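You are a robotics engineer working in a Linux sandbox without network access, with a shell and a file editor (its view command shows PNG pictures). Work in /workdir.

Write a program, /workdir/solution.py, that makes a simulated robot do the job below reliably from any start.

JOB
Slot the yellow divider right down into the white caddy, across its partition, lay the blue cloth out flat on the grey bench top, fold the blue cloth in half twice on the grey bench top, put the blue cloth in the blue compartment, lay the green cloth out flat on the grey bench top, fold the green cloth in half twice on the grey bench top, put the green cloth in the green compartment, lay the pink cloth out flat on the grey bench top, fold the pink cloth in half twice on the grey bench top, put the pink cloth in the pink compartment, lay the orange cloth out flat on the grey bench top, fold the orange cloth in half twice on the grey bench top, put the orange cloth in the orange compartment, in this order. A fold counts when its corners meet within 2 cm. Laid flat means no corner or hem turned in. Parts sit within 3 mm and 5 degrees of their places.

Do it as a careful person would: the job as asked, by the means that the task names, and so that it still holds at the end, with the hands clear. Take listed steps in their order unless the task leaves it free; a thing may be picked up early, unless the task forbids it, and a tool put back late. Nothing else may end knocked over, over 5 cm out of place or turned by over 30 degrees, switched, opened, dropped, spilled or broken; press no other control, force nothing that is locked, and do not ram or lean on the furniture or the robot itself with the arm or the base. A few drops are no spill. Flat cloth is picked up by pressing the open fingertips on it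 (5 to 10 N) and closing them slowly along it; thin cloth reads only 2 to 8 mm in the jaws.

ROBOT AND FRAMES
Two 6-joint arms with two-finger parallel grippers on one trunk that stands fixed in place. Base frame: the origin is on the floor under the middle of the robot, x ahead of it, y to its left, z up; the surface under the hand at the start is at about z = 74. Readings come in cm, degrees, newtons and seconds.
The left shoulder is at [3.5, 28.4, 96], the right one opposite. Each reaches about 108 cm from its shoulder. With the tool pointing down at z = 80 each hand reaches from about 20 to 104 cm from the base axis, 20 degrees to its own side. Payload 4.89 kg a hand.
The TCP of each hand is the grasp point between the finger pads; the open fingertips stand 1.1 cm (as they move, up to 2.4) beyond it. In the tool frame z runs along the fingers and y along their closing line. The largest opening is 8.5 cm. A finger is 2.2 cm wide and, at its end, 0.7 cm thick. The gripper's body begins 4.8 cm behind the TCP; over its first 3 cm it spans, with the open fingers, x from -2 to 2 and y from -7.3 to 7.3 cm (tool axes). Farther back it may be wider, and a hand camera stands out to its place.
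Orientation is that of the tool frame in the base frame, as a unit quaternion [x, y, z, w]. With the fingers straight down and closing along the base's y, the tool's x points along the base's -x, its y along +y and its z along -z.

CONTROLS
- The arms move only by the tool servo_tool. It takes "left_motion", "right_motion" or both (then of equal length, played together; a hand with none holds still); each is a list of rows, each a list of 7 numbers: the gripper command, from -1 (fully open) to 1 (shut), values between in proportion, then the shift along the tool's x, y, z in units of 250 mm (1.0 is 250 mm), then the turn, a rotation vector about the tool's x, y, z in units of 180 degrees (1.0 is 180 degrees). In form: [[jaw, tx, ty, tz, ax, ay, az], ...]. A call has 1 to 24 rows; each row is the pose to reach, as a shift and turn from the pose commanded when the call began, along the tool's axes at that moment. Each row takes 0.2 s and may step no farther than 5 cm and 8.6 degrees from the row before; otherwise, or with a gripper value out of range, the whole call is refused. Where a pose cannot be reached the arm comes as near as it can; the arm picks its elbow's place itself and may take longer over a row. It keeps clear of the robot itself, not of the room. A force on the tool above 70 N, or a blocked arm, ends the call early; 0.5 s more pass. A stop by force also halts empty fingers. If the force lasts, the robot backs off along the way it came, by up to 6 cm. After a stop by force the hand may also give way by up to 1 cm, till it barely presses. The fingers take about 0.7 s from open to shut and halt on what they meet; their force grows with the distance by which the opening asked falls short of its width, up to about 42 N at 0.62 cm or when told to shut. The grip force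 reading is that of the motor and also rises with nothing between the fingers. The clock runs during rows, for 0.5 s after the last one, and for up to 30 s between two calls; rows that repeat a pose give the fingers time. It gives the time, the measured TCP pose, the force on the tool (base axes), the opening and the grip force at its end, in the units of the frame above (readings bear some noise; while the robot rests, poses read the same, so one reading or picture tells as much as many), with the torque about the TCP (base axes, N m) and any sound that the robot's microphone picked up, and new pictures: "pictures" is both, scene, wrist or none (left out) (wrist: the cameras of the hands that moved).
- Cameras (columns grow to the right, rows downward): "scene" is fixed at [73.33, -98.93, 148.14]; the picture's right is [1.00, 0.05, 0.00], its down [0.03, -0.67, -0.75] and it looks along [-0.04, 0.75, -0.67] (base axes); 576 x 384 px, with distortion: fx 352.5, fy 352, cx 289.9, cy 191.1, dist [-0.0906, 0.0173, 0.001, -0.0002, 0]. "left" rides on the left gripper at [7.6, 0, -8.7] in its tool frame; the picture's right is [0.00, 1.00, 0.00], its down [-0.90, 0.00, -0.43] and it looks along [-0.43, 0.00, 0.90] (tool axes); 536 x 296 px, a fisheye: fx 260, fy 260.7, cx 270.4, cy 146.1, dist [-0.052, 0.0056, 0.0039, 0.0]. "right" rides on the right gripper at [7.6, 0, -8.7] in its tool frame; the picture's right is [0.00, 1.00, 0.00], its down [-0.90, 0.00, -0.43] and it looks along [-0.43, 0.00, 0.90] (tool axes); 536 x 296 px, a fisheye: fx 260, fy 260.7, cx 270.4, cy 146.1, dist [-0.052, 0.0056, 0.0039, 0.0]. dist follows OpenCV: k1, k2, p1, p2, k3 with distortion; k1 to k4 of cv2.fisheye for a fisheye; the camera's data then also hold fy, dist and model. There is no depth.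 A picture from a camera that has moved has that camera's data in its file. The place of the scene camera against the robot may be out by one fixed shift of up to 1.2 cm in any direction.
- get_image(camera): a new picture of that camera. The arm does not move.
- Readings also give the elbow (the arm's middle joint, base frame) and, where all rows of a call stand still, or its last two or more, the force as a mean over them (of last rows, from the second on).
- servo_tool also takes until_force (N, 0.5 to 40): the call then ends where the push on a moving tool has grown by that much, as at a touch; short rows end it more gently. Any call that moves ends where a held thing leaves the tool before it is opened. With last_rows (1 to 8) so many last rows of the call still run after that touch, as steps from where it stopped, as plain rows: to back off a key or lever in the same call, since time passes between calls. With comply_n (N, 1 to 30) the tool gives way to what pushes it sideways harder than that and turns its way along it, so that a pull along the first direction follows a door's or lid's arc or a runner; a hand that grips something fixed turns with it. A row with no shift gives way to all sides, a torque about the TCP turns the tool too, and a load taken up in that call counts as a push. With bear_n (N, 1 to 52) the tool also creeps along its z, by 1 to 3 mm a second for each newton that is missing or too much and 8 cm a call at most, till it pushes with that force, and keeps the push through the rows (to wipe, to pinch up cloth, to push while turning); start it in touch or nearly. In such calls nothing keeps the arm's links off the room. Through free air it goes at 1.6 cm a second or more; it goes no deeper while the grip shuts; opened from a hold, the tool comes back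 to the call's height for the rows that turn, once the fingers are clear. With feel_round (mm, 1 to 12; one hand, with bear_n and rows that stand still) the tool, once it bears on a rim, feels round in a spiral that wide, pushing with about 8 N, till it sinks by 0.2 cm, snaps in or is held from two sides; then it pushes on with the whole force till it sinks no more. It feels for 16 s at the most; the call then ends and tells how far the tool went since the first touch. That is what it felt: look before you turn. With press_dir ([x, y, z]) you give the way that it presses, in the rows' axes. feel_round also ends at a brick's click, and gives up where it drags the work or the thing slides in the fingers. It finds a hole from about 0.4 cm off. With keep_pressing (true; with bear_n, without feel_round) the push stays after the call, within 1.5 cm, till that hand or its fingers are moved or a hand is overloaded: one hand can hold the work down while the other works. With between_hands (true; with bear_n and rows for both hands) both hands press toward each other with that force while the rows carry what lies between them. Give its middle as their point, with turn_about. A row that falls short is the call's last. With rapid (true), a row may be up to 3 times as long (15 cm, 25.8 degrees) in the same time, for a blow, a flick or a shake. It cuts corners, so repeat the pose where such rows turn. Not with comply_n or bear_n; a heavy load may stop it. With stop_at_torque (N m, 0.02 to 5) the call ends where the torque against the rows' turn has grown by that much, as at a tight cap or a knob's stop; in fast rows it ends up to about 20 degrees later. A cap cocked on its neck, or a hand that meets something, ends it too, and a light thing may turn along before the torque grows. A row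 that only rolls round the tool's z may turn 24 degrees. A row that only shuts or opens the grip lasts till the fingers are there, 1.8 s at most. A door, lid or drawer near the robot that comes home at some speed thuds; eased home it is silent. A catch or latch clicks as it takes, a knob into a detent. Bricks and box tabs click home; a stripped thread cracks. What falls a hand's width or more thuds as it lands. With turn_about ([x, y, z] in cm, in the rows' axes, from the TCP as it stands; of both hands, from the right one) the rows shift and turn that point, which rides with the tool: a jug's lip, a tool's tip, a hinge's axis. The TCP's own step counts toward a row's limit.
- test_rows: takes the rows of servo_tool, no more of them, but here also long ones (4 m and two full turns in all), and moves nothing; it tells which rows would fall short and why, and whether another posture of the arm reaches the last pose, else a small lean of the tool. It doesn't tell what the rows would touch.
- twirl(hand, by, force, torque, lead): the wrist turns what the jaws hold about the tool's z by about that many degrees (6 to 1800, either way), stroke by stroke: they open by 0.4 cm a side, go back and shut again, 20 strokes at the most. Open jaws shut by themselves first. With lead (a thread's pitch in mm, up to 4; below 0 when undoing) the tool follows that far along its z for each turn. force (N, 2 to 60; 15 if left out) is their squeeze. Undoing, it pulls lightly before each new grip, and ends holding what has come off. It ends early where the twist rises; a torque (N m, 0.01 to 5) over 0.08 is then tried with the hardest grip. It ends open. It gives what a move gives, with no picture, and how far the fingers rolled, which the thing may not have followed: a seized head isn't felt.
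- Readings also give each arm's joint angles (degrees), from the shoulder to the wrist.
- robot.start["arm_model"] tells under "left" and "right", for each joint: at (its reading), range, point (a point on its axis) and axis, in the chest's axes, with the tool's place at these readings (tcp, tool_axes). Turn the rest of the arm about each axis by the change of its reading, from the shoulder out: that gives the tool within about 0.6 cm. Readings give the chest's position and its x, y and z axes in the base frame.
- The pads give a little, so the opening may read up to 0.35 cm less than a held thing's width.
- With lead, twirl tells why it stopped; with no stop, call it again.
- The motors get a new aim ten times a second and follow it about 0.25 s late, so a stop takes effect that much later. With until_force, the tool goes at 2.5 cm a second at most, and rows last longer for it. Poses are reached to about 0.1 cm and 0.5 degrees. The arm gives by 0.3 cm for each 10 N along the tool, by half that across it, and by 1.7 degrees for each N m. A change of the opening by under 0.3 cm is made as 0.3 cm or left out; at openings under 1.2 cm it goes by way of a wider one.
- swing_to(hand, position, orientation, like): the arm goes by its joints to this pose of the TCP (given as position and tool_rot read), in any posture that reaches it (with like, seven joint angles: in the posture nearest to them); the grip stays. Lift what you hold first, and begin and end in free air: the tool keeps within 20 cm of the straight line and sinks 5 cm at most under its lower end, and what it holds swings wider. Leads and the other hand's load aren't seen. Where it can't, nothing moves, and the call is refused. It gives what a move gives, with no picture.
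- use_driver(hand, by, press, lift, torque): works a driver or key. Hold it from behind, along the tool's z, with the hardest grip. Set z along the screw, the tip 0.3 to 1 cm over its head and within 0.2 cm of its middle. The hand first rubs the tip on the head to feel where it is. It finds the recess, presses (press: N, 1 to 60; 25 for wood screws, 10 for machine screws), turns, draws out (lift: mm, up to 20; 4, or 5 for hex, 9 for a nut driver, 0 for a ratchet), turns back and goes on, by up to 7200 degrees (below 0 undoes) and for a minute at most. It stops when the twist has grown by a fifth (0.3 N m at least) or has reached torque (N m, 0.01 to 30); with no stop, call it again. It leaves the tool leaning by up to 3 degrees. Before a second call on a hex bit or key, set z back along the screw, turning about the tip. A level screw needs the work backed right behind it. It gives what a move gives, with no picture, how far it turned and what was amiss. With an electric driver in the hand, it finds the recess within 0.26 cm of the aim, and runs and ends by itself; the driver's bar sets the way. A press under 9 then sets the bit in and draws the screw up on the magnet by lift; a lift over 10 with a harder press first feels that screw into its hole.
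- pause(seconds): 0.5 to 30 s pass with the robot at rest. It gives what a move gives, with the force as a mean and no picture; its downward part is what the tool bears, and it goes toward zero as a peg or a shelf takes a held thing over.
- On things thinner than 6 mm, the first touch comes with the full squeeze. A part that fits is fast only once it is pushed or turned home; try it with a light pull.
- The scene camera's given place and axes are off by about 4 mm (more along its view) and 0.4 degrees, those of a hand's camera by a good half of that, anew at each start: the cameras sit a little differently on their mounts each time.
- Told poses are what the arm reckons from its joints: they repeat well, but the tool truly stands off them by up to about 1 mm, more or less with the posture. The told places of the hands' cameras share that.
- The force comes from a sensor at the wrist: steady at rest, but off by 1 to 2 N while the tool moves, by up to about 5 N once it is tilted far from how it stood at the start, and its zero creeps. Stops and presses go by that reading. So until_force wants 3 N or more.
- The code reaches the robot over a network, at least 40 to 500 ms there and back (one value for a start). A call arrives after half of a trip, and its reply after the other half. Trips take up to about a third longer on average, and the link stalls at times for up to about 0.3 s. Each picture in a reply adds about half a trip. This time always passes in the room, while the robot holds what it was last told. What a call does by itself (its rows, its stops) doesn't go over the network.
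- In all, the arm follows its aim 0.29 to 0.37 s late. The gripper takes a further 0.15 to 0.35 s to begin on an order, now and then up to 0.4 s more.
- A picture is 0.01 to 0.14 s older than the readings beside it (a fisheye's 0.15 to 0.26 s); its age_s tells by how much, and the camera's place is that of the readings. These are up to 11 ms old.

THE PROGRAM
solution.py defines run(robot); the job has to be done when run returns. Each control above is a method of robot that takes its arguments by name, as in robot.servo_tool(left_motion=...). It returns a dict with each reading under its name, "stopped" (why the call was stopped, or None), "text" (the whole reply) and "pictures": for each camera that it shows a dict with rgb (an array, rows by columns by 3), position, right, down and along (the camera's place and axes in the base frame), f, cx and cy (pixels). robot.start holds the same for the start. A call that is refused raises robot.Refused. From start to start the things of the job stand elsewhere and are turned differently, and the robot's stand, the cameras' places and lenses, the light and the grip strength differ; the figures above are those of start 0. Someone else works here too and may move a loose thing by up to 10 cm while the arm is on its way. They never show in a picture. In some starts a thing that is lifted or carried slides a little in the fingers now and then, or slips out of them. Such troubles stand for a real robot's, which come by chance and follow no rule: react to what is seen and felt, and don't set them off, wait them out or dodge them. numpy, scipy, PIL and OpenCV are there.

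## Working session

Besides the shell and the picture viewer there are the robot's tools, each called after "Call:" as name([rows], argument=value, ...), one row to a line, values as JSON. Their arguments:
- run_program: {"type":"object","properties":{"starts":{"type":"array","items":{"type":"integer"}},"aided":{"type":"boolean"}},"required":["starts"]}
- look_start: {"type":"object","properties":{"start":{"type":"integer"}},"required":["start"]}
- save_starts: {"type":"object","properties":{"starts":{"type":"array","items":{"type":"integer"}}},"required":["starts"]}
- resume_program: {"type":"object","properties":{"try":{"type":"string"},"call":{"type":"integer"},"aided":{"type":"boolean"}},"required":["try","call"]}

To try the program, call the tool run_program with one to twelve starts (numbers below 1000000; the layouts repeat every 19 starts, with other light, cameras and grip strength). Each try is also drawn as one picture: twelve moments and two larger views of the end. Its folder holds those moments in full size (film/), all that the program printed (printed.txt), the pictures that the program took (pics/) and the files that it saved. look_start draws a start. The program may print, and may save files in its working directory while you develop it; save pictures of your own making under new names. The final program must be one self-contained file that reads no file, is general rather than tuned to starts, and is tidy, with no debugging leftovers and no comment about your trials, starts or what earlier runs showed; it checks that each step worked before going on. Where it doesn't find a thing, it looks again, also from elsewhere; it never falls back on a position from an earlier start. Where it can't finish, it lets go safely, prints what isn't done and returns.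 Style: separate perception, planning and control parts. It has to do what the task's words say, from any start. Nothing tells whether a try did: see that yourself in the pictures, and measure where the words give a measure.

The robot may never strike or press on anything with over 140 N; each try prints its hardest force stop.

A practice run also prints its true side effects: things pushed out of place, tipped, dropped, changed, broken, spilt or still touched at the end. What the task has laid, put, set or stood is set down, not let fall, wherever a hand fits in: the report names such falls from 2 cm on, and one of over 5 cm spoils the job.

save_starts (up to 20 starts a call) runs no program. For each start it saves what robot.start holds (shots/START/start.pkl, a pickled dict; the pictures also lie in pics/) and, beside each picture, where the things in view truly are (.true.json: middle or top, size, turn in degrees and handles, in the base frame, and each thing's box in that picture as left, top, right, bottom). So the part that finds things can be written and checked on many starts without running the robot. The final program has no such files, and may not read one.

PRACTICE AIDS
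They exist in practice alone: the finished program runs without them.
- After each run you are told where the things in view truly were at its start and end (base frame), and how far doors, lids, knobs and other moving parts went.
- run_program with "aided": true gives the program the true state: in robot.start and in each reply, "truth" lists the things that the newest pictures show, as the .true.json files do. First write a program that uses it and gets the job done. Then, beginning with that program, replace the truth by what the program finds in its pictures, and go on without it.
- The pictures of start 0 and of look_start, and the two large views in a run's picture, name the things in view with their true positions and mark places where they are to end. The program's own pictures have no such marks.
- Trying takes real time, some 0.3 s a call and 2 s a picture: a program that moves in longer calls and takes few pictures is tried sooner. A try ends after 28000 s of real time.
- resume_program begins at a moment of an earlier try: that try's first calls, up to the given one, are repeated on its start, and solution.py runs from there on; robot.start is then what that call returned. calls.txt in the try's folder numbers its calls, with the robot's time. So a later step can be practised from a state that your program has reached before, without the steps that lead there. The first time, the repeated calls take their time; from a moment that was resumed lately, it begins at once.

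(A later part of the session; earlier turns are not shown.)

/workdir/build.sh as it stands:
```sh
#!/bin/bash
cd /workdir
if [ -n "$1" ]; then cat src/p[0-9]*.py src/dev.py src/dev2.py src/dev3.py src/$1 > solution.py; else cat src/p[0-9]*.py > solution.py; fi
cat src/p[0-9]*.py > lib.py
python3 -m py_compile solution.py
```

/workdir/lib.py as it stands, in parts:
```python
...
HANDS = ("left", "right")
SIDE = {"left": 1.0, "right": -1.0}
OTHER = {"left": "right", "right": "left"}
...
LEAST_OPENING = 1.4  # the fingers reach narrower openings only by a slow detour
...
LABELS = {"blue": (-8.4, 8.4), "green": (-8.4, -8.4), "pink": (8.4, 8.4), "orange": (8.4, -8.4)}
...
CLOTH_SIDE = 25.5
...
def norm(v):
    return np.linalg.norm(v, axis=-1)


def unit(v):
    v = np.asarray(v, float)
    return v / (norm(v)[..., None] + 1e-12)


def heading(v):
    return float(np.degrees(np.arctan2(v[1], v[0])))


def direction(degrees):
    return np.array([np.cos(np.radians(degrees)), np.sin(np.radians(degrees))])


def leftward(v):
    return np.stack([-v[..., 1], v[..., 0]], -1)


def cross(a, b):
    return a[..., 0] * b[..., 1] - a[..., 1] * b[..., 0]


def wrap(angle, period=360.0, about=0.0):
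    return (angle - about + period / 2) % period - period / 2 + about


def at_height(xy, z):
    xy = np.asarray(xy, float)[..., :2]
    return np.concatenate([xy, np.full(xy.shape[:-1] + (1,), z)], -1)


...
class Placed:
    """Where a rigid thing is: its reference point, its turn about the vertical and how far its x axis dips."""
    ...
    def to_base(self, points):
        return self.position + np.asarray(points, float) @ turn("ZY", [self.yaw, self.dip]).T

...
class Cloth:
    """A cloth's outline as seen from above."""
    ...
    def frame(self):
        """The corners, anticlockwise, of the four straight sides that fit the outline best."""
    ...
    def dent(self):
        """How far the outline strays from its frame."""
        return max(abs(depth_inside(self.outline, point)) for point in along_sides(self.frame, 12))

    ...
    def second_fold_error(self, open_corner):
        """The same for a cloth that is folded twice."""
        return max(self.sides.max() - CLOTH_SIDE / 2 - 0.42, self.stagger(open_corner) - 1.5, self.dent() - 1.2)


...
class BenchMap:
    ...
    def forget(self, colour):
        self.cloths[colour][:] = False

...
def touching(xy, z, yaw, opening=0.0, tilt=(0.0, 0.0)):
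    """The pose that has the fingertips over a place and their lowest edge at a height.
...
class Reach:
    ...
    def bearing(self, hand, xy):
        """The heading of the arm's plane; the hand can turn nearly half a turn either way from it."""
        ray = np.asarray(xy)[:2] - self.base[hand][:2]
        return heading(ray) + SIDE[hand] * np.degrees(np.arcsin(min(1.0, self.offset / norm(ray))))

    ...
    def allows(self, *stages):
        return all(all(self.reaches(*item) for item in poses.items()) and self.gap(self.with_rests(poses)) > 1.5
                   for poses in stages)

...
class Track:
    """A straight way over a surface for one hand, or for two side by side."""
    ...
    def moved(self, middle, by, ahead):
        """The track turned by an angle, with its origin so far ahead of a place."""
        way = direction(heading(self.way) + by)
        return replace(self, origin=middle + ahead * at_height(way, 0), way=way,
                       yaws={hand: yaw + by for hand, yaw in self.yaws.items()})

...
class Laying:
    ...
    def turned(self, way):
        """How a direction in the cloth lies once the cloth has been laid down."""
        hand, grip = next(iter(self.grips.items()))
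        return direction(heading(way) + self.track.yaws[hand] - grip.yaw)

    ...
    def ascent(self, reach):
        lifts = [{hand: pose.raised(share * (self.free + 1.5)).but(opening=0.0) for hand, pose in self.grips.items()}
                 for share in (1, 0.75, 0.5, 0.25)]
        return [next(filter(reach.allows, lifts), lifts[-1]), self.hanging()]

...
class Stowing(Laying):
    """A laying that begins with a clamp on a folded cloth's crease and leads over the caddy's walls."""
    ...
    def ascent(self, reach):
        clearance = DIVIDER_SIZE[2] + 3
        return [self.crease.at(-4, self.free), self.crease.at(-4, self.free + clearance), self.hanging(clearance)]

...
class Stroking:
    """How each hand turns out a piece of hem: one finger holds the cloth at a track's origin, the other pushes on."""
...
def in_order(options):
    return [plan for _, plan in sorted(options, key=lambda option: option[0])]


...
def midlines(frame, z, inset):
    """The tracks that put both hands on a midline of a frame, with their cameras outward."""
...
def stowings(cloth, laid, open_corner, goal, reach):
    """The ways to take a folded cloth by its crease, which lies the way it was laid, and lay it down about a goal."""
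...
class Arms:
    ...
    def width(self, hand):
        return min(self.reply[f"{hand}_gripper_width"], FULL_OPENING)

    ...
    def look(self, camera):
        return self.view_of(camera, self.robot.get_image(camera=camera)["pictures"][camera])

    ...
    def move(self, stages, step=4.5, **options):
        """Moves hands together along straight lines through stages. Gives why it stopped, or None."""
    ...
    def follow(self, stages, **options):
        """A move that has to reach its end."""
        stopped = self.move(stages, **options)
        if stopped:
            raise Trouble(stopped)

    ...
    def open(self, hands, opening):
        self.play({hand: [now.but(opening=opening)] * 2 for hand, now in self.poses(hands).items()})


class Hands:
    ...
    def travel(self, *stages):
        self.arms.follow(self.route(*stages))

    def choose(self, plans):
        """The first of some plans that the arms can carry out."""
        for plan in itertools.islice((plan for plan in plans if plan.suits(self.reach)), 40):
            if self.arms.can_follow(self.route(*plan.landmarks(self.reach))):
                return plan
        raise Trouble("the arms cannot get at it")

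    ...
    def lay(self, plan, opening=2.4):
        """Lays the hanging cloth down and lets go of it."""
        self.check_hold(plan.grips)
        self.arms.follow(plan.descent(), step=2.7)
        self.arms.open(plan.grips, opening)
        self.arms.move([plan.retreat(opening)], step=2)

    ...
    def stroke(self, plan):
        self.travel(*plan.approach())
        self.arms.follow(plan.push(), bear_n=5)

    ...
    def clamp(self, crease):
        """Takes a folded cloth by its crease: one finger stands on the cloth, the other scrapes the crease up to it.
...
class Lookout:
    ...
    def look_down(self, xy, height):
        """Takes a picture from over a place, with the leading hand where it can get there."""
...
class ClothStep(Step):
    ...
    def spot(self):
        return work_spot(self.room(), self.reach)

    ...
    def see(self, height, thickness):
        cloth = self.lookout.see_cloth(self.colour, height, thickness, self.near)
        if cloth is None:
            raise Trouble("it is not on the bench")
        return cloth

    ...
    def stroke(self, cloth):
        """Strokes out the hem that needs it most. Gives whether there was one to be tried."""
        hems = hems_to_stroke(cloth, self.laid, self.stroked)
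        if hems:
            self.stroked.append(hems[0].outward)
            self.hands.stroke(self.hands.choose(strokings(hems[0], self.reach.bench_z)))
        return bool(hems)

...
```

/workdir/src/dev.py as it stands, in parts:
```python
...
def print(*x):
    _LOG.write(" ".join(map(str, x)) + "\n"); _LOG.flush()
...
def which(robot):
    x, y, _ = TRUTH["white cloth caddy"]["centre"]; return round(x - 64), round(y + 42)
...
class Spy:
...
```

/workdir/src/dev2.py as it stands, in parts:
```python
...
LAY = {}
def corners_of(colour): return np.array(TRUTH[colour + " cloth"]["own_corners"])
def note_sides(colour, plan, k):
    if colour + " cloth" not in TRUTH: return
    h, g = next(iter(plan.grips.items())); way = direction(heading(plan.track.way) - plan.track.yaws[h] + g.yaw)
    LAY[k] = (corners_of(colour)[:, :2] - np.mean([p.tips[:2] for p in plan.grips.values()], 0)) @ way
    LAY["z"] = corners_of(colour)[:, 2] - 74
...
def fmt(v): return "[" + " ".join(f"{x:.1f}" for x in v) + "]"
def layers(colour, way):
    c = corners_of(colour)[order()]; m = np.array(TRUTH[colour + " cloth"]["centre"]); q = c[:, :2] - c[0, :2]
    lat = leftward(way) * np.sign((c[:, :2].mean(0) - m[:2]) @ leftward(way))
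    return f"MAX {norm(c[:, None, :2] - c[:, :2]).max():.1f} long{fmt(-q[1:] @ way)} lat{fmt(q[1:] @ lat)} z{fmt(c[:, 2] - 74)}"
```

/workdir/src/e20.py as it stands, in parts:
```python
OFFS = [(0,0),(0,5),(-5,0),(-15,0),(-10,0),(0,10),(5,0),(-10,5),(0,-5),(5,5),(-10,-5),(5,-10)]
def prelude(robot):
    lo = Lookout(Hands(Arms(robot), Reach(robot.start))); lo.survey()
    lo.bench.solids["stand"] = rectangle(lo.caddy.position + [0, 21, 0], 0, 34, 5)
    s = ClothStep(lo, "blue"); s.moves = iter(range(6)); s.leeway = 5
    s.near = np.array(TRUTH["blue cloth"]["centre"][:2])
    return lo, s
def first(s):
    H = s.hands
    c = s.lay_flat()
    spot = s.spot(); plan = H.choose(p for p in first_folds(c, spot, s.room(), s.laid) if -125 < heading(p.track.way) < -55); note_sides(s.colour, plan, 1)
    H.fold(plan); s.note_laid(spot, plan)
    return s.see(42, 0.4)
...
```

```bash
cd /workdir && cat src/p2_cloth.py src/dev.py src/dev2.py src/dev3.py; cat rr.sh
```

```text
# ---- the cloths and the room on the bench ----------------------------------------------

@dataclass
class Corner:
    """A corner of a cloth's outline."""
    tip: np.ndarray
    ahead: np.ndarray  # the way its side runs, anticlockwise round the cloth
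    behind: np.ndarray  # the way its other side runs
    straight: tuple  # how far each of these two sides runs straight
    place: float  # how far along the outline it lies
    promise: float  # how much it looks like one of the cloth's own four corners, lying flat
    pointed: float  # 1 for a right or sharp angle, less for a blunt one


@dataclass
class Hem:
    """A side of a cloth that lies nearly flat."""
    ends: np.ndarray
    outward: np.ndarray
    short: np.ndarray  # at either end, how much of the cloth's length is missing between this side and the opposite one
    nicks: np.ndarray  # at either end, how much of the corner is missing


class Cloth:
    """A cloth's outline as seen from above."""

    STEP = 0.2

    def __init__(self, outline, top):
        self.top = top
        outline = ndimage.gaussian_filter1d(outline, 1.5, axis=0, mode="wrap")
        run = np.r_[0, np.cumsum(norm(np.roll(outline, -1, 0) - outline))]
        self.perimeter = run[-1]
        places = np.arange(0, self.perimeter, self.STEP)
        self.outline = np.stack([np.interp(places, run[:-1], c, period=self.perimeter) for c in outline.T], -1)
        self.area = area(self.outline)
        self.opened = self.area / CLOTH_SIDE ** 2
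        self.middle = centroid(self.outline)
        outward = -leftward(unit(np.roll(self.outline, -2, 0) - np.roll(self.outline, 2, 0)))
        self.whole = bool(top.read(top.seen, self.outline + 0.5 * outward).min() > 0.5)
        beside, beyond = (top.read(top.hsv[..., 2], self.outline + gap * outward) for gap in (0.7, 2.0))
        self.shadow = np.clip(1 - beside / (beyond + 1e-6), 0, 0.3)

    def stretch_of(self, index, start, end):
        """The indices of the outline between two distances from one of its points."""
        return (index + np.round(np.linspace(start, end, int(abs(end - start) / self.STEP) + 1) / self.STEP)
                ).astype(int) % len(self.outline)

    def corners(self):
        reach = int(1.6 / self.STEP)
        ahead = np.roll(self.outline, -reach, 0) - self.outline
        before = self.outline - np.roll(self.outline, reach, 0)
        bend = np.degrees(np.arctan2(cross(before, ahead), (before * ahead).sum(1)))
        peaks = (bend > 30) & (bend == ndimage.maximum_filter1d(bend, 2 * reach + 1, mode="wrap"))
        return [self.corner_at(index) for index in np.flatnonzero(peaks)]

    def corner_at(self, index):
        lines, straight, roughness = [], [], 0.0
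        for sense in (1, -1):
            near = self.outline[self.stretch_of(index, 0.8 * sense, 3.8 * sense)]
            point, way = fit_line(near)
            lines.append((point, way))
            roughness = max(roughness, cross(way, near - point).std())
            far = self.outline[self.stretch_of(index, 0.8 * sense, CLOTH_SIDE * sense)] - point
            astray = abs(cross(way, far)) > 0.25 + 0.08 * (far @ way)
            straight.append(0.8 + self.STEP * np.argmax(np.r_[astray, True]))
        (_, ahead), (_, behind) = lines
        angle = np.degrees(np.arctan2(cross(ahead, behind), ahead @ behind)) % 360
        tip = crossing(*lines) if 60 < angle < 135 else self.outline[index]
        blunt = norm(tip - self.outline[index])
        shadow = self.shadow[self.stretch_of(index, -4, 4)].mean()
        doubt = (((angle - 90) / 14) ** 2 + (roughness / 0.11) ** 2 + (max(blunt - 0.4, 0) / 0.7) ** 2
                 + (max(shadow - 0.01, 0) / 0.04) ** 2 + (3 / min(straight)) ** 2)
        return Corner(tip if blunt < 1.2 else self.outline[index], ahead, behind, tuple(straight),
                      index * self.STEP, float(1 / (1 + doubt / 3) ** 2), float(np.clip((145 - angle) / 45, 0, 1)))

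    @cached_property
    def frame(self):
        """The corners, anticlockwise, of the four straight sides that fit the outline best."""
        box = rectangle(*bounding_box(self.outline))
        sides = []
        for a, b in zip(box, np.roll(box, -1, 0)):
            point, way = a, unit(b - a)
            share = (self.outline - a) @ way / norm(b - a)
            for tolerance in (1.2, 0.5, 0.3):
                near = (abs(cross(way, self.outline - point)) < tolerance) & (abs(share - 0.5) < 0.4)
                if near.sum() * self.STEP > 0.3 * norm(b - a):
                    point, way = fit_line(self.outline[near][np.argsort(share[near])])
            sides.append((point, way))
        return np.array([crossing(sides[k - 1], sides[k]) for k in range(4)])

    @property
    def sides(self):
        return norm(np.roll(self.frame, -1, 0) - self.frame)

    def dent(self):
        """How far the outline strays from its frame."""
        return max(abs(depth_inside(self.outline, point)) for point in along_sides(self.frame, 12))

    def unevenness(self):
        """By how much the outline falls short of that of a flat cloth; zero or less if nothing is turned in."""
        diagonals = np.ptp(self.outline @ unit(self.frame[:2] - self.frame[2:]).T, axis=0)
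        return max(CLOTH_SIDE - 1.0 - self.sides.min(), self.dent() - 1.0, np.sqrt(2) * CLOTH_SIDE - 1.9 - diagonals.min())

    def hems(self):
        for k in range(4):
            a, b, c, d = np.roll(self.frame, -k, 0)
            yield Hem(np.array([a, b]), -leftward(unit(b - a)), np.clip(CLOTH_SIDE - 0.3 - norm([d - a, c - b]), 0, 4),
                      np.array([max(-depth_inside(self.outline, end), 0) for end in (a, b)]))

    def stagger(self, toward):
        """How far apart the layers of a folded cloth end at the corner that lies toward a direction."""
        before, corner, after = np.roll(self.frame, 1 - np.argmax(self.frame @ toward), 0)[:3]
        near = self.outline[norm(self.outline - corner) < 9]
        ways = unit(corner - before), unit(corner - after)
        tips = [near[np.argmax(near @ (outward + 0.25 * along))] for outward, along in (ways, ways[::-1])]
        return float(norm(tips[0] - tips[1]))

    def first_fold_error(self, crease):
        """By how much the outline falls short of that of a well doubled cloth; zero or less if the corners meet."""
        stagger = max(self.stagger(sense * leftward(crease) - crease) for sense in (1, -1))
        widths, lengths = np.sort(self.sides).reshape(2, 2)
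        return max(lengths[1] - CLOTH_SIDE - 0.65, CLOTH_SIDE - 1.5 - lengths[0], widths[1] - CLOTH_SIDE / 2 - 0.75,
                   stagger - 1.4, self.dent() - 1.3)

    def second_fold_error(self, open_corner):
        """The same for a cloth that is folded twice."""
        return max(self.sides.max() - CLOTH_SIDE / 2 - 0.42, self.stagger(open_corner) - 1.5, self.dent() - 1.2)


def fit_line(points):
    """A point on the line through the points, and the way that they run along it."""
    middle = points.mean(0)
    way = np.linalg.svd(points - middle, full_matrices=False)[2][0]
    return middle, way if way @ (points[-1] - points[0]) >= 0 else -way


def crossing(first, second):
    (p, u), (q, v) = first, second
    return p + u * cross(q - p, v) / cross(u, v)


def find_cloth(view, colour, z, near, ignore=None):
    """The cloth of a colour near a place, or None. What lies in the polygon 'ignore' is left out."""
    top = TopView(view, z, near, 30, 0.12)
    wanted = ~top.filled(ignore) if ignore is not None else True
    core = top.mask(colour) & wanted
    rough = top.outlines(core, 45)
    if not rough:
        return None
    patch = top.filled(rough[0])
    hue, saturation = COLOURS[colour][0], np.median(top.hsv[..., 1][patch & core])
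    mask = (abs(wrap(top.hsv[..., 0] - hue)) < COLOURS[colour][1] + 4) & (top.hsv[..., 1] > 0.5 * saturation)
    mask &= ndimage.binary_dilation(patch, iterations=12) & wanted
    return Cloth(top.outlines(ndimage.binary_closing(mask | patch & ndimage.binary_erosion(patch, iterations=4),
                                                     iterations=2), 0)[0], top)


def stowing_error(view, caddy, colour, open_corner):
    """By how much a cloth falls short of lying folded within its compartment. Its outline takes in its label."""
    middle = caddy.to_base([*LABELS[colour], 0.3])
    cloth = find_cloth(view, colour, middle[2], middle)
    if cloth is None or not label_covered(view, caddy, colour):
        return np.inf
    farthest = abs(caddy.to_own(at_height(cloth.outline, middle[2]))[:, :2] - LABELS[colour]).max()
    return max(farthest - 9.2, cloth.sides.max() - 14.8, cloth.stagger(open_corner) - 1.4)


def places_in_caddy(view, caddy, colour):
    """The places, clear of the caddy's walls, that show a cloth's colour; those off its own label first."""
    places = [place for label in sorted(LABELS, key=lambda label: label == colour) for place in on_label(label, 5)]
    return [caddy.to_base(place) for place in places
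            if view.share_of(colour, caddy.to_base(at_height(along_sides(rectangle(place, 0, 3, 3), 3), 0.5))) > 0.8]


class BenchMap:
    """What covers the bench, kept up to date from the pictures."""

    CENTRE, HALF, CELL = (65.0, 0.0), 70, 0.5

    def __init__(self):
        steps = np.arange(int(2 * self.HALF / self.CELL) + 1) * self.CELL - self.HALF
        self.xy = self.CENTRE + np.stack(np.meshgrid(steps, steps, indexing="ij"), -1)
        self.known, self.blocked = np.zeros((2, len(steps), len(steps)), bool)
        self.cloths = {colour: self.known.copy() for colour in CLOTHS}
        self.solids = {}  # the outlines of the caddy and of the divider's stand

    def cells(self, polygon):
        points = np.round((polygon - self.xy[0, 0]) / self.CELL).astype(np.int32)[:, ::-1]
        return cv2.fillPoly(np.zeros(self.known.shape, np.uint8), [points.copy()], 1) > 0

    def update(self, view, bench_z):
        top = TopView(view, bench_z, self.CENTRE, self.HALF, self.CELL)
        seen = top.seen & (norm(self.xy - view.position[:2]) < view.position[2] - bench_z)
        self.known |= seen
        bare, outside = seen.copy(), ~self.cells(self.solids["caddy"])
        for colour, layer in self.cloths.items():
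            cloth = ndimage.binary_opening(top.mask(colour) & outside, iterations=2)
            layer[seen] = ndimage.binary_fill_holes(ndimage.binary_dilation(cloth, iterations=2))[seen]
            bare &= ~layer
        self.blocked[bare] = ((top.hsv[..., 1] > 0.14) | (top.hsv[..., 2] < 0.64))[bare]

    def place_of(self, colour):
        patches, count = ndimage.label(self.cloths[colour])
        sizes = np.bincount(patches.ravel())[1:] * self.CELL ** 2
        return self.xy[patches == 1 + np.argmax(sizes)].mean(0) if count and sizes.max() > 60 else None

    def forget(self, colour):
        self.cloths[colour][:] = False

    def cloths_in(self, polygon):
        inside = self.cells(polygon)
        return [colour for colour, layer in self.cloths.items() if layer[inside].sum() * self.CELL ** 2 > 25]


class Room:
    """What is in one cloth's way on the bench: other cloths less so than hard things and the bench's end."""

    def __init__(self, bench, colour):
        self.bench = bench
        hard = [ndimage.binary_opening(bench.blocked | ~bench.known, iterations=2), *map(bench.cells, bench.solids.values())]
        soft = [layer for other, layer in bench.cloths.items() if other != colour]
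        self.hindrance = np.float32(np.any(soft, 0) + 2.0 * np.any(hard, 0))

    def crowding(self, polygon):
        return self.hindrance[self.bench.cells(polygon)].sum() * self.bench.CELL ** 2

    def fingers_fit(self, place):
        return (self.crowding(rectangle(place, 0, 8, 8)) < 110
                and all(depth_inside(outline, place) < -3.2 for outline in self.bench.solids.values()))



# ---- dev only
import time as _time, pickle as _pickle, traceback as _tb
_LOG = open("log.txt", "w"); _T0 = _time.time(); TRUTH = {}; _N = [0]
def print(*x):
    _LOG.write(" ".join(map(str, x)) + "\n"); _LOG.flush()
np.set_printoptions(precision=2, suppress=True, linewidth=200)
def which(robot):
    x, y, _ = TRUTH["white cloth caddy"]["centre"]; return round(x - 64), round(y + 42)
def _note(r):
    t = r.get("truth")
    if t:
        for x in (t.get("things") if isinstance(t, dict) else t): TRUTH[x["name"]] = x
class Stop(BaseException): pass
CAP = [1800]
class Spy:
    def __init__(s, robot):
        s._r = robot; s.start = robot.start; s.Refused = robot.Refused; _note(robot.start); s.last = robot.start
    def __getattr__(s, name):
        def call(**kw):
            if _time.time() - _T0 > CAP[0] and name == "test_rows": raise Stop
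            _N[0] += 1
            r = getattr(s._r, name)(**kw); _note(r)
            who = ">".join(f.name for f in _tb.extract_stack()[-7:-1] if f.name not in ("play", "move", "go", "<module>", "_run_code", "_run_module_as_main", "run", "wrapped"))
            if name == "get_image":
                p = r["pictures"][kw["camera"]]
                _pickle.dump(dict(pic=p, cam=kw["camera"], truth=dict(TRUTH), who=who), open(f"v{_N[0]:04d}.pkl", "wb"))
                print(f"  #{_N[0]} {who} {kw['camera']}")
            elif name == "test_rows": print(f"  #{_N[0]} test", max(map(len, kw.values())), r["text"][:300].replace("\n", " | "))
            elif "clock" in r:
                hs = [h for h in HANDS if h + "_motion" in kw]
                extra = [e for e in r["text"].split("chest axes")[-1].split("\n")[1:] if not e.startswith("truth")]
                print(f"  #{_N[0]} {_time.time()-_T0:.0f}s t={r['clock']} {who}", *[f"| {h[0]} {r[h+'_position']} F{r.get(h+'_mean force', r[h+'_contact_force'])} w{r[h+'_gripper_width']} g{r[h+'_grip_force']}" for h in hs], *([">>", extra] if extra else []))
            return r
        return call
def show(name):
    t = TRUTH.get(name)
    if t: print("TRUE", name, *([t["own_corners"], t["lies_open"], t["top_z"]] if "own_corners" in t else [t["centre"], t["yaw"], t.get("tilt")]))
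def dist(name):
    t = TRUTH.get(name + " cloth")
    if not t or "own_corners" not in t: return "?"
    c = np.array(t["own_corners"]); return f"{[round(float(norm(c[i, :2] - c[j, :2])), 1) for i, j in ((0, 1), (1, 2), (2, 3), (3, 0), (0, 2), (1, 3))]} {(c[:, 2] - 74).round(1)} {t['lies_open']} top{round(t['top_z'] - 74, 1)}".replace(",", "")
def _after(cls, name, f):
    o = getattr(cls, name)
    def wrapped(self, *a, **k):
        r = None
        try: r = o(self, *a, **k); return r
        finally: f(self, r, *a)
    setattr(cls, name, wrapped)
def _seen(self, c, colour, height, thickness, *a):
    head = "SEE", _N[0], colour, thickness, "|", f"t{self.arms.reply['clock']:.0f}"
    if c is None: print("VAR NOCLOTH")
    elif thickness < 0.3 and c.opened < 0.78: print(*head, round(c.opened, 2))
    else: print(*head, f"u{c.unevenness():.2f}" if thickness < 0.3 else f"{c.sides.round(1)} d{c.dent():.1f}", "| T", dist(colour))
_after(Lookout, "see_cloth", _seen)
_LOOK = [0]
_after(Arms, "look", lambda *a: _LOOK.__setitem__(0, _N[0]))
def _chosen(self, p, *a):
    if p is None: return
    f = lambda g: [(h[0], *[round(float(x), 1) for x in (*q.tips[:2], q.yaw, q.lean)]) for h, q in g.items()]
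    if isinstance(p, Stroking): print("PLAN", _LOOK[0], repr(f(p.at(0, 0, 1.5))), "|", "st" + "/".join(f"{heading(t.way):.0f}" for t in p.tracks))
    else: print("PLAN", _LOOK[0], repr(f(p.grips)), "|", len(p.grips), f"way{heading(p.track.way):.0f} ", f"t{p.tilt}" * (p.tilt not in (0, 40)), f"d{p.drag}" * (p.drag == 4))
_after(Hands, "choose", _chosen)
_after(Hands, "pinch", lambda self, r, poses: print("W", [self.arms.width(h) for h in poses]))
_after(Hands, "clamp", lambda self, r, c: print("W", [self.arms.width(h) for h in c.yaws]))
_after(Hands, "stretch", lambda self, r, p: r and print("SPAN", round(r.track.span)))
_after(Hands, "slot", lambda self, r, *a: print("VAR SLOT", r and round(r, 2), self.arms.reply["clock"]))
_after(DividerStep, "feel_in_slot", lambda self, r: (print("FELT", r and (r.position, round(r.dip, 2))), show("yellow divider")))
_after(Cloth, "first_fold_error", lambda self, r, w: print(f"E{r:.2f}"))
_after(Cloth, "second_fold_error", lambda self, r, w: print(f"E{r:.2f} st{self.stagger(w):.1f}"))
_se = stowing_error
def stowing_error(view, caddy, colour, w):
    r = _se(view, caddy, colour, w); print("SEE", _N[0], colour, 1.0, f"| E{r:.2f} | T", dist(colour)); return r
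def label_in_place(view, caddy, colour):
    print(f"L{view.share_of(colour, caddy.to_base(along_sides(on_label(colour, LABEL_SIDE - 1.6), 10))):.2f}"); return True
_run = run
def run(robot):
    try: _run(Spy(robot))
    except Stop: print("VAR STOP")
    except Exception: print("VAR", _tb.format_exc()[-700:])
LAY = {}
def corners_of(colour): return np.array(TRUTH[colour + " cloth"]["own_corners"])
def note_sides(colour, plan, k):
    if colour + " cloth" not in TRUTH: return
    h, g = next(iter(plan.grips.items())); way = direction(heading(plan.track.way) - plan.track.yaws[h] + g.yaw)
    LAY[k] = (corners_of(colour)[:, :2] - np.mean([p.tips[:2] for p in plan.grips.values()], 0)) @ way
    LAY["z"] = corners_of(colour)[:, 2] - 74
def order(): return np.argsort([{(0, 0): 0, (1, 0): 1, (1, 1): 2, (0, 1): 3}[int(a > 0), int(b > 0)] for a, b in zip(LAY[1], LAY[2])])
def fmt(v): return "[" + " ".join(f"{x:.1f}" for x in v) + "]"
def layers(colour, way):
    c = corners_of(colour)[order()]; m = np.array(TRUTH[colour + " cloth"]["centre"]); q = c[:, :2] - c[0, :2]
    lat = leftward(way) * np.sign((c[:, :2].mean(0) - m[:2]) @ leftward(way))
    return f"MAX {norm(c[:, None, :2] - c[:, :2]).max():.1f} long{fmt(-q[1:] @ way)} lat{fmt(q[1:] @ lat)} z{fmt(c[:, 2] - 74)}"
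_AM = {'left': {'at': [10.23, 14.58, 0.0, 92.03, 106.61, 90.01, 10.23], 'range': [[-170.0, 170.0], [-95.0, 112.0], [0.0, 0.0], [2.0, 164.0], [-66.0, 273.0], [-170.0, 170.0], [-175.0, 175.0]], 'point': [[6.0, 42.0, 0.0], [3.55, 28.42, 0.0], [3.55, 28.42, 0.0], [16.41, 39.41, 41.13], [53.37, 32.74, 29.92], [51.12, 20.24, 29.92], [60.96, 18.47, 19.92]], 'axis': [[0.0, 0.0, -1.0], [0.1776, 0.9841, 0.0], [0.0, 0.0, 0.0], [0.1776, 0.9841, 0.0], [-0.1776, -0.9841, 0.0], [0.9841, -0.1776, -0.0001], [0.0001, -0.0003, 1.0]], 'slides': [False, False, False, False, False, False, False], 'tcp': [60.96, 18.47, 5.72], 'tool_axes': [[-1.0, 0.0, 0.0001], [0.0, 1.0, 0.0003], [-0.0001, 0.0003, -1.0]]}, 'right': {'at': [-4.86, -7.1, 0.0, 104.7, 97.55, 89.95, -4.87], 'range': [[-170.0, 170.0], [-95.0, 112.0], [0.0, 0.0], [2.0, 164.0], [-66.0, 273.0], [-170.0, 170.0], [-175.0, 175.0]], 'point': [[6.0, -42.0, 0.0], [7.17, -28.25, 0.0], [7.17, -28.25, 0.0], [0.83, -40.86, 42.17], [39.54, -44.15, 36.98], [40.62, -31.49, 36.98], [50.57, -32.33, 26.98]], 'axis': [[0.0, 0.0, 1.0], [0.0846, 0.9964, 0.0], [0.0, 0.0, 0.0], [0.0846, 0.9964, 0.0], [-0.0846, -0.9964, 0.0], [-0.9964, 0.0846, 0.0009], [-0.0009, 0.0009, -1.0]], 'slides': [False, False, False, False, False, False, False], 'tcp': [50.56, -32.32, 12.77], 'tool_axes': [[-1.0, -0.0003, 0.0009], [-0.0003, 1.0, 0.0009], [-0.0009, 0.0009, -1.0]]}}
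def resumed(robot):
    robot = Spy(robot); robot.start = dict(robot.start)
    robot.start.setdefault("arm_model", _AM)
    lo = Lookout(Hands(Arms(robot), Reach(robot.start))); lo.arms.look("scene")
    lo.note_caddy(Placed(at_height(np.array(TRUTH["grey bench top"]["top"]) - [6, 29.3, 0], 74.37), 0.0)); lo.reach.bench_z = 73.92
    lo.bench.solids["stand"] = rectangle(lo.caddy.position + [0, 21, 0], 0, *STAND_SIZE)
    return lo
#!/bin/bash
for d in runs/$1_*; do echo -n "${d: -3} "; grep -h "^RES" $d/log.txt | sed -E "s/[(),']//g" | cut -c5-200; done
```

```bash
cd /workdir
sed -n 1,13p src/e20.py > src/eh.txt
cat >> src/eh.txt <<'E'
_un = Cloth.unevenness
Cloth.unevenness = lambda self: _un(self) - 0.3 * (_un(self) > 0)
def report(s, tag, open_corner, *more):
    cloth = s.see(30, 0.7); e = cloth.second_fold_error(open_corner)
    print("\nRES", tag, _N[0], *more, layers("blue", s.laid), f"E{e:.1f}", "top", round(TRUTH["blue cloth"]["top_z"] - 74, 1)); return cloth
def run(robot):
    try: trial(Spy(robot))
    except Stop: print("VAR STOP")
    except Exception: print("RES", _tb.format_exc()[-130:].replace("\n", " "))
E
cp src/eh.txt src/e21.py
cat >> src/e21.py <<'E'
@dataclass(frozen=True)
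class Flip:
    p0: dict
    p1: dict
    e: np.ndarray
    outs: dict
    phi: float
    b: float
    splay: float
    T: float
    z: float
    def n(s, h, share): c, n = direction((2 * share - 1) * s.phi); return c * s.e + n * s.outs[h], c * s.outs[h] - n * s.e
    def at(s, share, height, tilt, opening=0.0, ahead=0.0):
        r = {}
        for h in HANDS:
            n, c = s.n(h, share)
            r[h] = touching(s.p0[h] + share * (s.p1[h] - s.p0[h]) + ahead * n, s.z + height, wrap(heading(-c), about=-90 * SIDE[h]), opening, tilt * n + s.splay * c)
        return r
    def path(s):
        L = norm(s.p1["left"] - s.p0["left"]) / 2
        return [s.at(0.1, 0.5 * L, 0), s.at(0.35, 0.87 * L, 0), s.at(0.6, 0.8 * L, s.T / 3), s.at(0.88, 0.42 * L, s.T), s.at(1, 1.1, s.T)]
    def retreat(s): return s.at(1, 3.0, s.T, 1.6, 3.0)
    def landmarks(s, reach): w = s.b + 2; return [s.at(0, 0.2, -4, w, -w / 2), s.at(0, 0.2, -4, 0, -0.3), *s.path(), s.retreat()]
    def suits(s, reach): return reach.allows(*s.landmarks(reach))
    @property
    def grips(s): return s.at(0.5, 0, 0)
    @property
    def track(s): return Track(np.zeros(3), s.e, {h: p.yaw for h, p in s.grips.items()})
    tilt = 0; drag = 0
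def trial(robot):
    lo, s = prelude(robot); H, A = s.hands, s.arms
    phi, b, stow = v = VARS[OFFS.index(which(robot)) % len(VARS)]; print("VAR", v)
    doubled = first(s); spot = s.spot(); options = []; fr = doubled.frame; mid = fr.mean(0); cs = corners_of("blue"); z = spot[2]
    low = cs[LAY[1] < 0] if False else cs
    for (line, swing), splay, T in itertools.product(midlines(fr, z, 2.1), (6, 9, 12, 16, 20), (40, 25, 10)):
        if line.span < CLOTH_SIDE / 2:
            e = line.way; outs = {h: line.sense * SIDE[h] * leftward(e) for h in HANDS}
            c0 = {h: fr[np.argmax((fr - mid) @ (outs[h] - e / 2))] for h in HANDS}; c1 = {h: fr[np.argmax((fr - mid) @ (outs[h] + e / 2))] for h in HANDS}
            a, i = (b, 2.1) if phi == 0 else (b * 0.707, b * 0.707)
            f = Flip({h: c0[h] + a * e - i * outs[h] for h in HANDS}, {h: c1[h] - a * e - i * outs[h] for h in HANDS}, e, outs, phi, b, splay, T, z)
            curl = min([9] + list(cs[(cs[:, :2] - mid) @ e < 0, 2] - 74))
            options.append((5 * splay - 2 * T - (1000 * curl if phi else 0), f))
    f = H.choose(in_order(options)); note_sides("blue", f, 2); held = fmt(cs[(cs[:, :2] - mid) @ f.e < 0, 2] - 74)
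    oh = min(HANDS, key=lambda h: f.outs[h] @ s.laid); open_corner = unit(f.outs[oh] + f.e); w = b + 2
    H.travel(*(f.at(0, height, -4, w, -w / 2) for height in (1.5, 0.6, 0.2)))
    A.move([f.at(0, 0.2, -4, o, -o / 2) for o in (w, w, *np.linspace(w, LEAST_OPENING, 8))], bear_n=5)
    A.move([f.at(0, 0.15, -4, 0, -0.3)] * 3); A.move([f.at(0, 0.4, -4, 0, -0.3), f.at(0, 1.5, -4)])
    w0 = f"{A.width(oh):.2f}/{A.width(OTHER[oh]):.2f}"; A.look(oh)
    A.follow(f.path()[:3], step=2.7); A.look(oh); w1 = f"{A.width(oh):.2f}/{A.width(OTHER[oh]):.2f}"
    A.follow(f.path()[3:], step=2.7); A.open(HANDS, 1.6); A.move([f.retreat()], step=2)
    lo.bench.forget("blue"); s.near = mid + 6.4 * f.e; s.laid = -f.e
    cloth = report(s, f"{phi}/{b}", open_corner, f"T{f.T} s{f.splay}", held, w0, w1)
    if phi == 0 or cloth.dent() > 9:
        tracks = []
        for h in HANDS:
            tracks.append(Track(at_height(f.p1[h] - 2 * f.e, z + 0.5), f.e, {h: f.grips[h].yaw}, cross(f.e, f.outs["left"]), 0, f.splay + 3))
        H.stroke(Stroking(tracks)); cloth = report(s, "    sk", open_corner)
    goal = Placed(lo.caddy.to_base([*LABELS["blue"], 0]), lo.caddy.yaw)
    if stow == "S1": plan = H.choose(stowings(cloth, s.laid, open_corner, goal, s.reach))
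    else:
        k = int(np.argmax((cloth.frame - cloth.frame.mean(0)) @ open_corner)); front, rear = cloth.frame[k], cloth.frame[k - 2]
        way = unit(front - rear); place = at_height(front - 3.6 * way, z); options = []
        for hand, quarter, side in itertools.product(HANDS, (90, -90), (45, 135, 225, 315)):
            yaw = wrap(heading(way) + quarter, about=s.reach.bearing(hand, place)); crease = Track(place, way, {hand: yaw})
            by = wrap(goal.yaw + side + quarter, about=s.reach.bearing(hand, goal.position)) - yaw
            options.append((abs(by) + abs(yaw) / 4 + 100 * (hand == "left"), Stowing(crease.at(2, 0.2, 5, 4.5), crease.moved(goal.position, by, 5.0), 14.5, 2, 0, 1.0, crease)))
        plan = H.choose(in_order(options))
    (hand,) = plan.grips
    H.clamp(plan.crease); w0 = A.width(hand); A.follow(plan.ascent(s.reach), step=2.7); A.look(hand); w = A.width(hand); H.lay(plan); lo.look_down(goal.position[:2], 30)
    print("\nRES    ", stow, _N[0], w0, w, layers("blue", plan.turned(s.laid)))
VARS = [(0, 3.0, "S1"), (45, 2.8, "S2"), (0, 4.0, "S2"), (45, 3.6, "S1")]
E
./build.sh e21.py && for L in 0 1 2 3 4 6 7 9 11 13 17 18; do python3 -O mock.py $L >/dev/null 2>&1; echo -n "$L: "; grep -h "^RES" /tmp/mock/log.txt | cut -c1-60 | tr '\n' '|'; echo; done; cat mock.py | head -60
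```

```text
0: RES 0/3.0 58 T40 s9 [0.1 0.1] 0.40/0.40 0.40/0.40 MAX 28.3 l|RES     sk 62 MAX 28.3 long[0.0 25.3 25.3] lat[12.7 12.7 -0.|RES     S1 74 0.4 0.4 MAX 18.0 long[12.7 12.7 0.0] lat[0.0 -|
1: RES 45/2.8 51 T40 s9 [0.1 0.1] 0.40/0.40 0.40/0.40 MAX 28.3 |RES     S2 64 0.4 0.4 MAX 18.0 long[11.4 5.7 -5.7] lat[-5.7 |
2: RES 0/4.0 55 T40 s9 [0.1 0.1] 0.40/0.40 0.40/0.40 MAX 28.3 l|RES     sk 59 MAX 28.3 long[0.0 25.3 25.3] lat[-12.7 -12.7 0|RES     S2 72 0.4 0.4 MAX 18.0 long[11.4 5.7 -5.7] lat[-5.7 |
3: RES 45/3.6 57 T40 s9 [0.1 0.1] 0.40/0.40 0.40/0.40 MAX 28.3 |RES     S1 70 0.4 0.4 MAX 18.0 long[-12.7 -12.7 -0.0] lat[0.|
4: RES 0/3.0 65 T40 s9 [0.1 0.1] 0.40/0.40 0.40/0.40 MAX 28.3 l|RES     sk 69 MAX 28.3 long[-0.0 25.2 25.3] lat[-12.7 -12.7 |RES     S1 82 0.4 0.4 MAX 18.0 long[-12.7 -12.7 -0.0] lat[0.|
6: RES 45/2.8 51 T40 s9 [0.1 0.1] 0.40/0.40 0.40/0.40 MAX 28.3 |RES     S2 64 0.4 0.4 MAX 18.0 long[-11.4 -17.1 -5.7] lat[5.|
7: RES 0/4.0 66 T40 s9 [0.1 0.1] 0.40/0.40 0.40/0.40 MAX 28.3 l|RES     sk 70 MAX 28.3 long[0.0 25.3 25.3] lat[-12.7 -12.6 0|RES     S2 83 0.4 0.4 MAX 18.0 long[11.4 5.7 -5.7] lat[-5.7 |
9: RES 45/3.6 52 T40 s9 [0.1 0.1] 0.40/0.40 0.40/0.40 MAX 28.3 |RES     S1 65 0.4 0.4 MAX 18.0 long[12.7 12.7 -0.0] lat[-0.0|
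11: RES 0/3.0 51 T40 s9 [0.1 0.1] 0.40/0.40 0.40/0.40 MAX 28.4 l|RES     sk 55 MAX 28.4 long[-0.0 25.3 25.3] lat[12.6 12.7 -0|RES     S1 67 0.4 0.4 MAX 18.0 long[12.7 12.7 0.0] lat[0.0 -|
13: RES 45/2.8 66 T40 s9 [0.1 0.1] 0.40/0.40 0.40/0.40 MAX 28.3 |RES     S2 79 0.4 0.4 MAX 18.0 long[11.4 5.7 -5.7] lat[-5.7 |
17: RES 0/4.0 55 T40 s9 [0.1 0.1] 0.40/0.40 0.40/0.40 MAX 28.3 l|RES     sk 59 MAX 28.3 long[-0.0 25.2 25.3] lat[-12.7 -12.7 |RES     S2 73 0.4 0.4 MAX 18.0 long[11.4 5.7 -5.7] lat[-5.7 |
18: RES 45/3.6 65 T40 s9 [0.1 0.1] 0.40/0.40 0.40/0.40 MAX 28.4 |RES     S1 77 0.4 0.4 MAX 18.0 long[-12.7 -12.7 0.0] lat[-0.|
"""Kinematic stand-in for the robot: runs solution.py to catch coding slips."""
import sys,os,pickle,copy,runpy,numpy as np,cv2
from scipy.spatial.transform import Rotation as R
S=int(sys.argv[1]); start=pickle.load(open(f'/workdir/shots/{S}/start.pkl','rb'))
OFF=np.array([(0,0),(0,5),(-5,0),(-15,0),(-10,0),(-5,0),(0,10),(5,0),(0,5),(-10,5),(0,0),(0,-5),(-10,0),(5,5),(5,5),(-5,0),(-10,5),(-10,-5),(5,-10)][S])
os.makedirs('/tmp/mock',exist_ok=True); os.chdir('/tmp/mock'); sys.path.insert(0,'/workdir'); import solution as L
rng=np.random.default_rng(S)
COL=dict(blue=(70,105,185),green=(75,150,95),pink=(205,125,155),orange=(200,105,55),yellow=(200,150,30))
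cad=np.array([64,-42])+OFF; W={'div':L.Placed(np.r_[cad+[0,21],77.2],0.)}
cl={c:L.rectangle(np.array(p)+OFF,a,19,11) for c,p,a in(('blue',(55,20),80),('green',(76,32),30),('pink',(86,10),70),('orange',(87,-11),100))}
def render(pic):
    v=L.View.__new__(L.View); v.data=pic; v.place(np.zeros(6)); im=np.full((pic['rgb'].shape[0]*3,pic['rgb'].shape[1]*3,3),60,np.uint8)
    def poly(P,c,hull=False):
        Q=np.vstack([np.linspace(a,b,40) for a,b in zip(P,np.roll(P,-1,0))]); cv2.fillPoly(im,[np.round((v.project(Q)*3+1)*8).astype(np.int32)],c,cv2.LINE_8,3)
    poly(L.at_height(L.rectangle(np.array([78,0])+OFF,0,70,140),74),(180,180,180))
    for c,m in L.LABELS.items():
        poly(L.at_height(L.rectangle(cad+m,0,13,13),74.45),COL[c]); poly(L.at_height(L.rectangle(cad+m,0,1.5,7),74.45),(200,200,200))
    poly(L.at_height(L.rectangle(cad+[0,21],0,22,5),74.5),(50,50,50))
    for c,P in cl.items(): poly(L.at_height(P,74.2),COL[c])
    B=W['div'].to_base(L.BOX_CORNERS*L.DIVIDER_SIZE)
    for f in((0,1,5,4),(2,3,7,6),(1,3,7,5)): poly(B[list(f)],COL['yellow'])
    return cv2.resize(im,None,fx=1/3,fy=1/3,interpolation=cv2.INTER_AREA)
class Robot:
    class Refused(Exception): pass
    def __init__(s):
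        s.shut={}; s.r=dict(start); s.start=start; s.Rm={h:R.from_quat(start[h+'_tool_rot']).as_matrix() for h in L.HANDS}
        start['truth']=[dict(name='white cloth caddy',centre=[*cad,76],yaw=0)]
        for p in start['pictures'].values(): p['rgb']=render(p)
    def servo_tool(s,**k):
        r=dict(s.r); r['stopped']=None; r['pictures']={}; n=set()
        for h in L.HANDS:
            if h+'_motion' not in k: continue
            rows=np.array(k[h+'_motion']); n.add(len(rows)); assert 1<=len(rows)<=24 and len(n)==1 and abs(rows[:,0]).max()<=1
            p0,R0=np.array(r[h+'_position']),s.Rm[h]; pp,Rp=p0,R0; j=list(r[h+'_joint angles'])
            for row in rows:
                p=p0+R0@row[1:4]*25; Rn=R0@R.from_rotvec(row[4:]*np.pi).as_matrix(); rv=R.from_matrix(Rp.T@Rn).as_rotvec(degrees=True)
                assert np.linalg.norm(p-pp)<=5 and (np.linalg.norm(rv)<=8.6 or np.linalg.norm(rv[:2])<1e-3 and abs(rv[2])<24),(p-pp,rv)
                assert not(row[0]<1 and s.shut.get(h) and p[2]>83 and 'force' not in str(s.r.get('stopped')) and s.shut[h]=='pinch'),'opened in the air'
                s.shut[h]=row[0]==1 and ('pinch' if 'bear_n' in k and rows[0,0]<1 else s.shut.get(h) or 1)
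                j[-1]+=L.SIDE[h]*L.wrap(L.heading(Rn[:,0])-L.heading(Rp[:,0])); pp,Rp=p,Rn
            s.Rm[h]=Rp; r[h+'_position']=pp.round(2).tolist(); r[h+'_tool_rot']=R.from_matrix(Rp).as_quat().tolist(); r[h+'_joint angles']=j
            r[h+'_gripper_width']=max((1-rows[-1,0])*4.25,0.4)
        r['clock']=round(r['clock']+0.2*len(rows)+0.9,1)
        if k.get('until_force') in (4,8.5): r['right_position'][2]+=1; r['stopped']='force'
        if k.get('until_force')==3 and len(k)==3: r['stopped']='force'
        s.r=r; return r
    def test_rows(s,**k): assert all(len(v)<=24 for v in k.values()); return dict(text='ok',stopped=None)
    def pause(s,seconds): return s.r
    def get_image(s,camera):
        p=dict(start['pictures'][camera])
        if camera!='scene':
            M=s.Rm[camera]; p.update(position=s.r[camera+'_position']+M@[7.6,0,-8.7],right=M@[0,1,0],down=M@[-.903,0,-.43],along=M@[-.43,0,.903])
        p['rgb']=render(p); return dict(pictures={camera:p},truth=[dict(name=c+' cloth',centre=[*P.mean(0),74.2],own_corners=L.at_height(P,74.1).round(1).tolist(),lies_open=1,top_z=75) for c,P in cl.items()])
def hook(name,f):
    o=getattr(L.Hands,name)
    def w(self,*a,**k): r=o(self,*a,**k); f(*a); return r
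    setattr(L.Hands,name,w)
BAD=0.25*(len(sys.argv)>2)
def put(p,back,l,w,c=None):
    t=p.track; m=np.mean([g.xy for g in p.grips.values()],0); c=max(cl,key=lambda c:L.depth_inside(cl[c],m))
```

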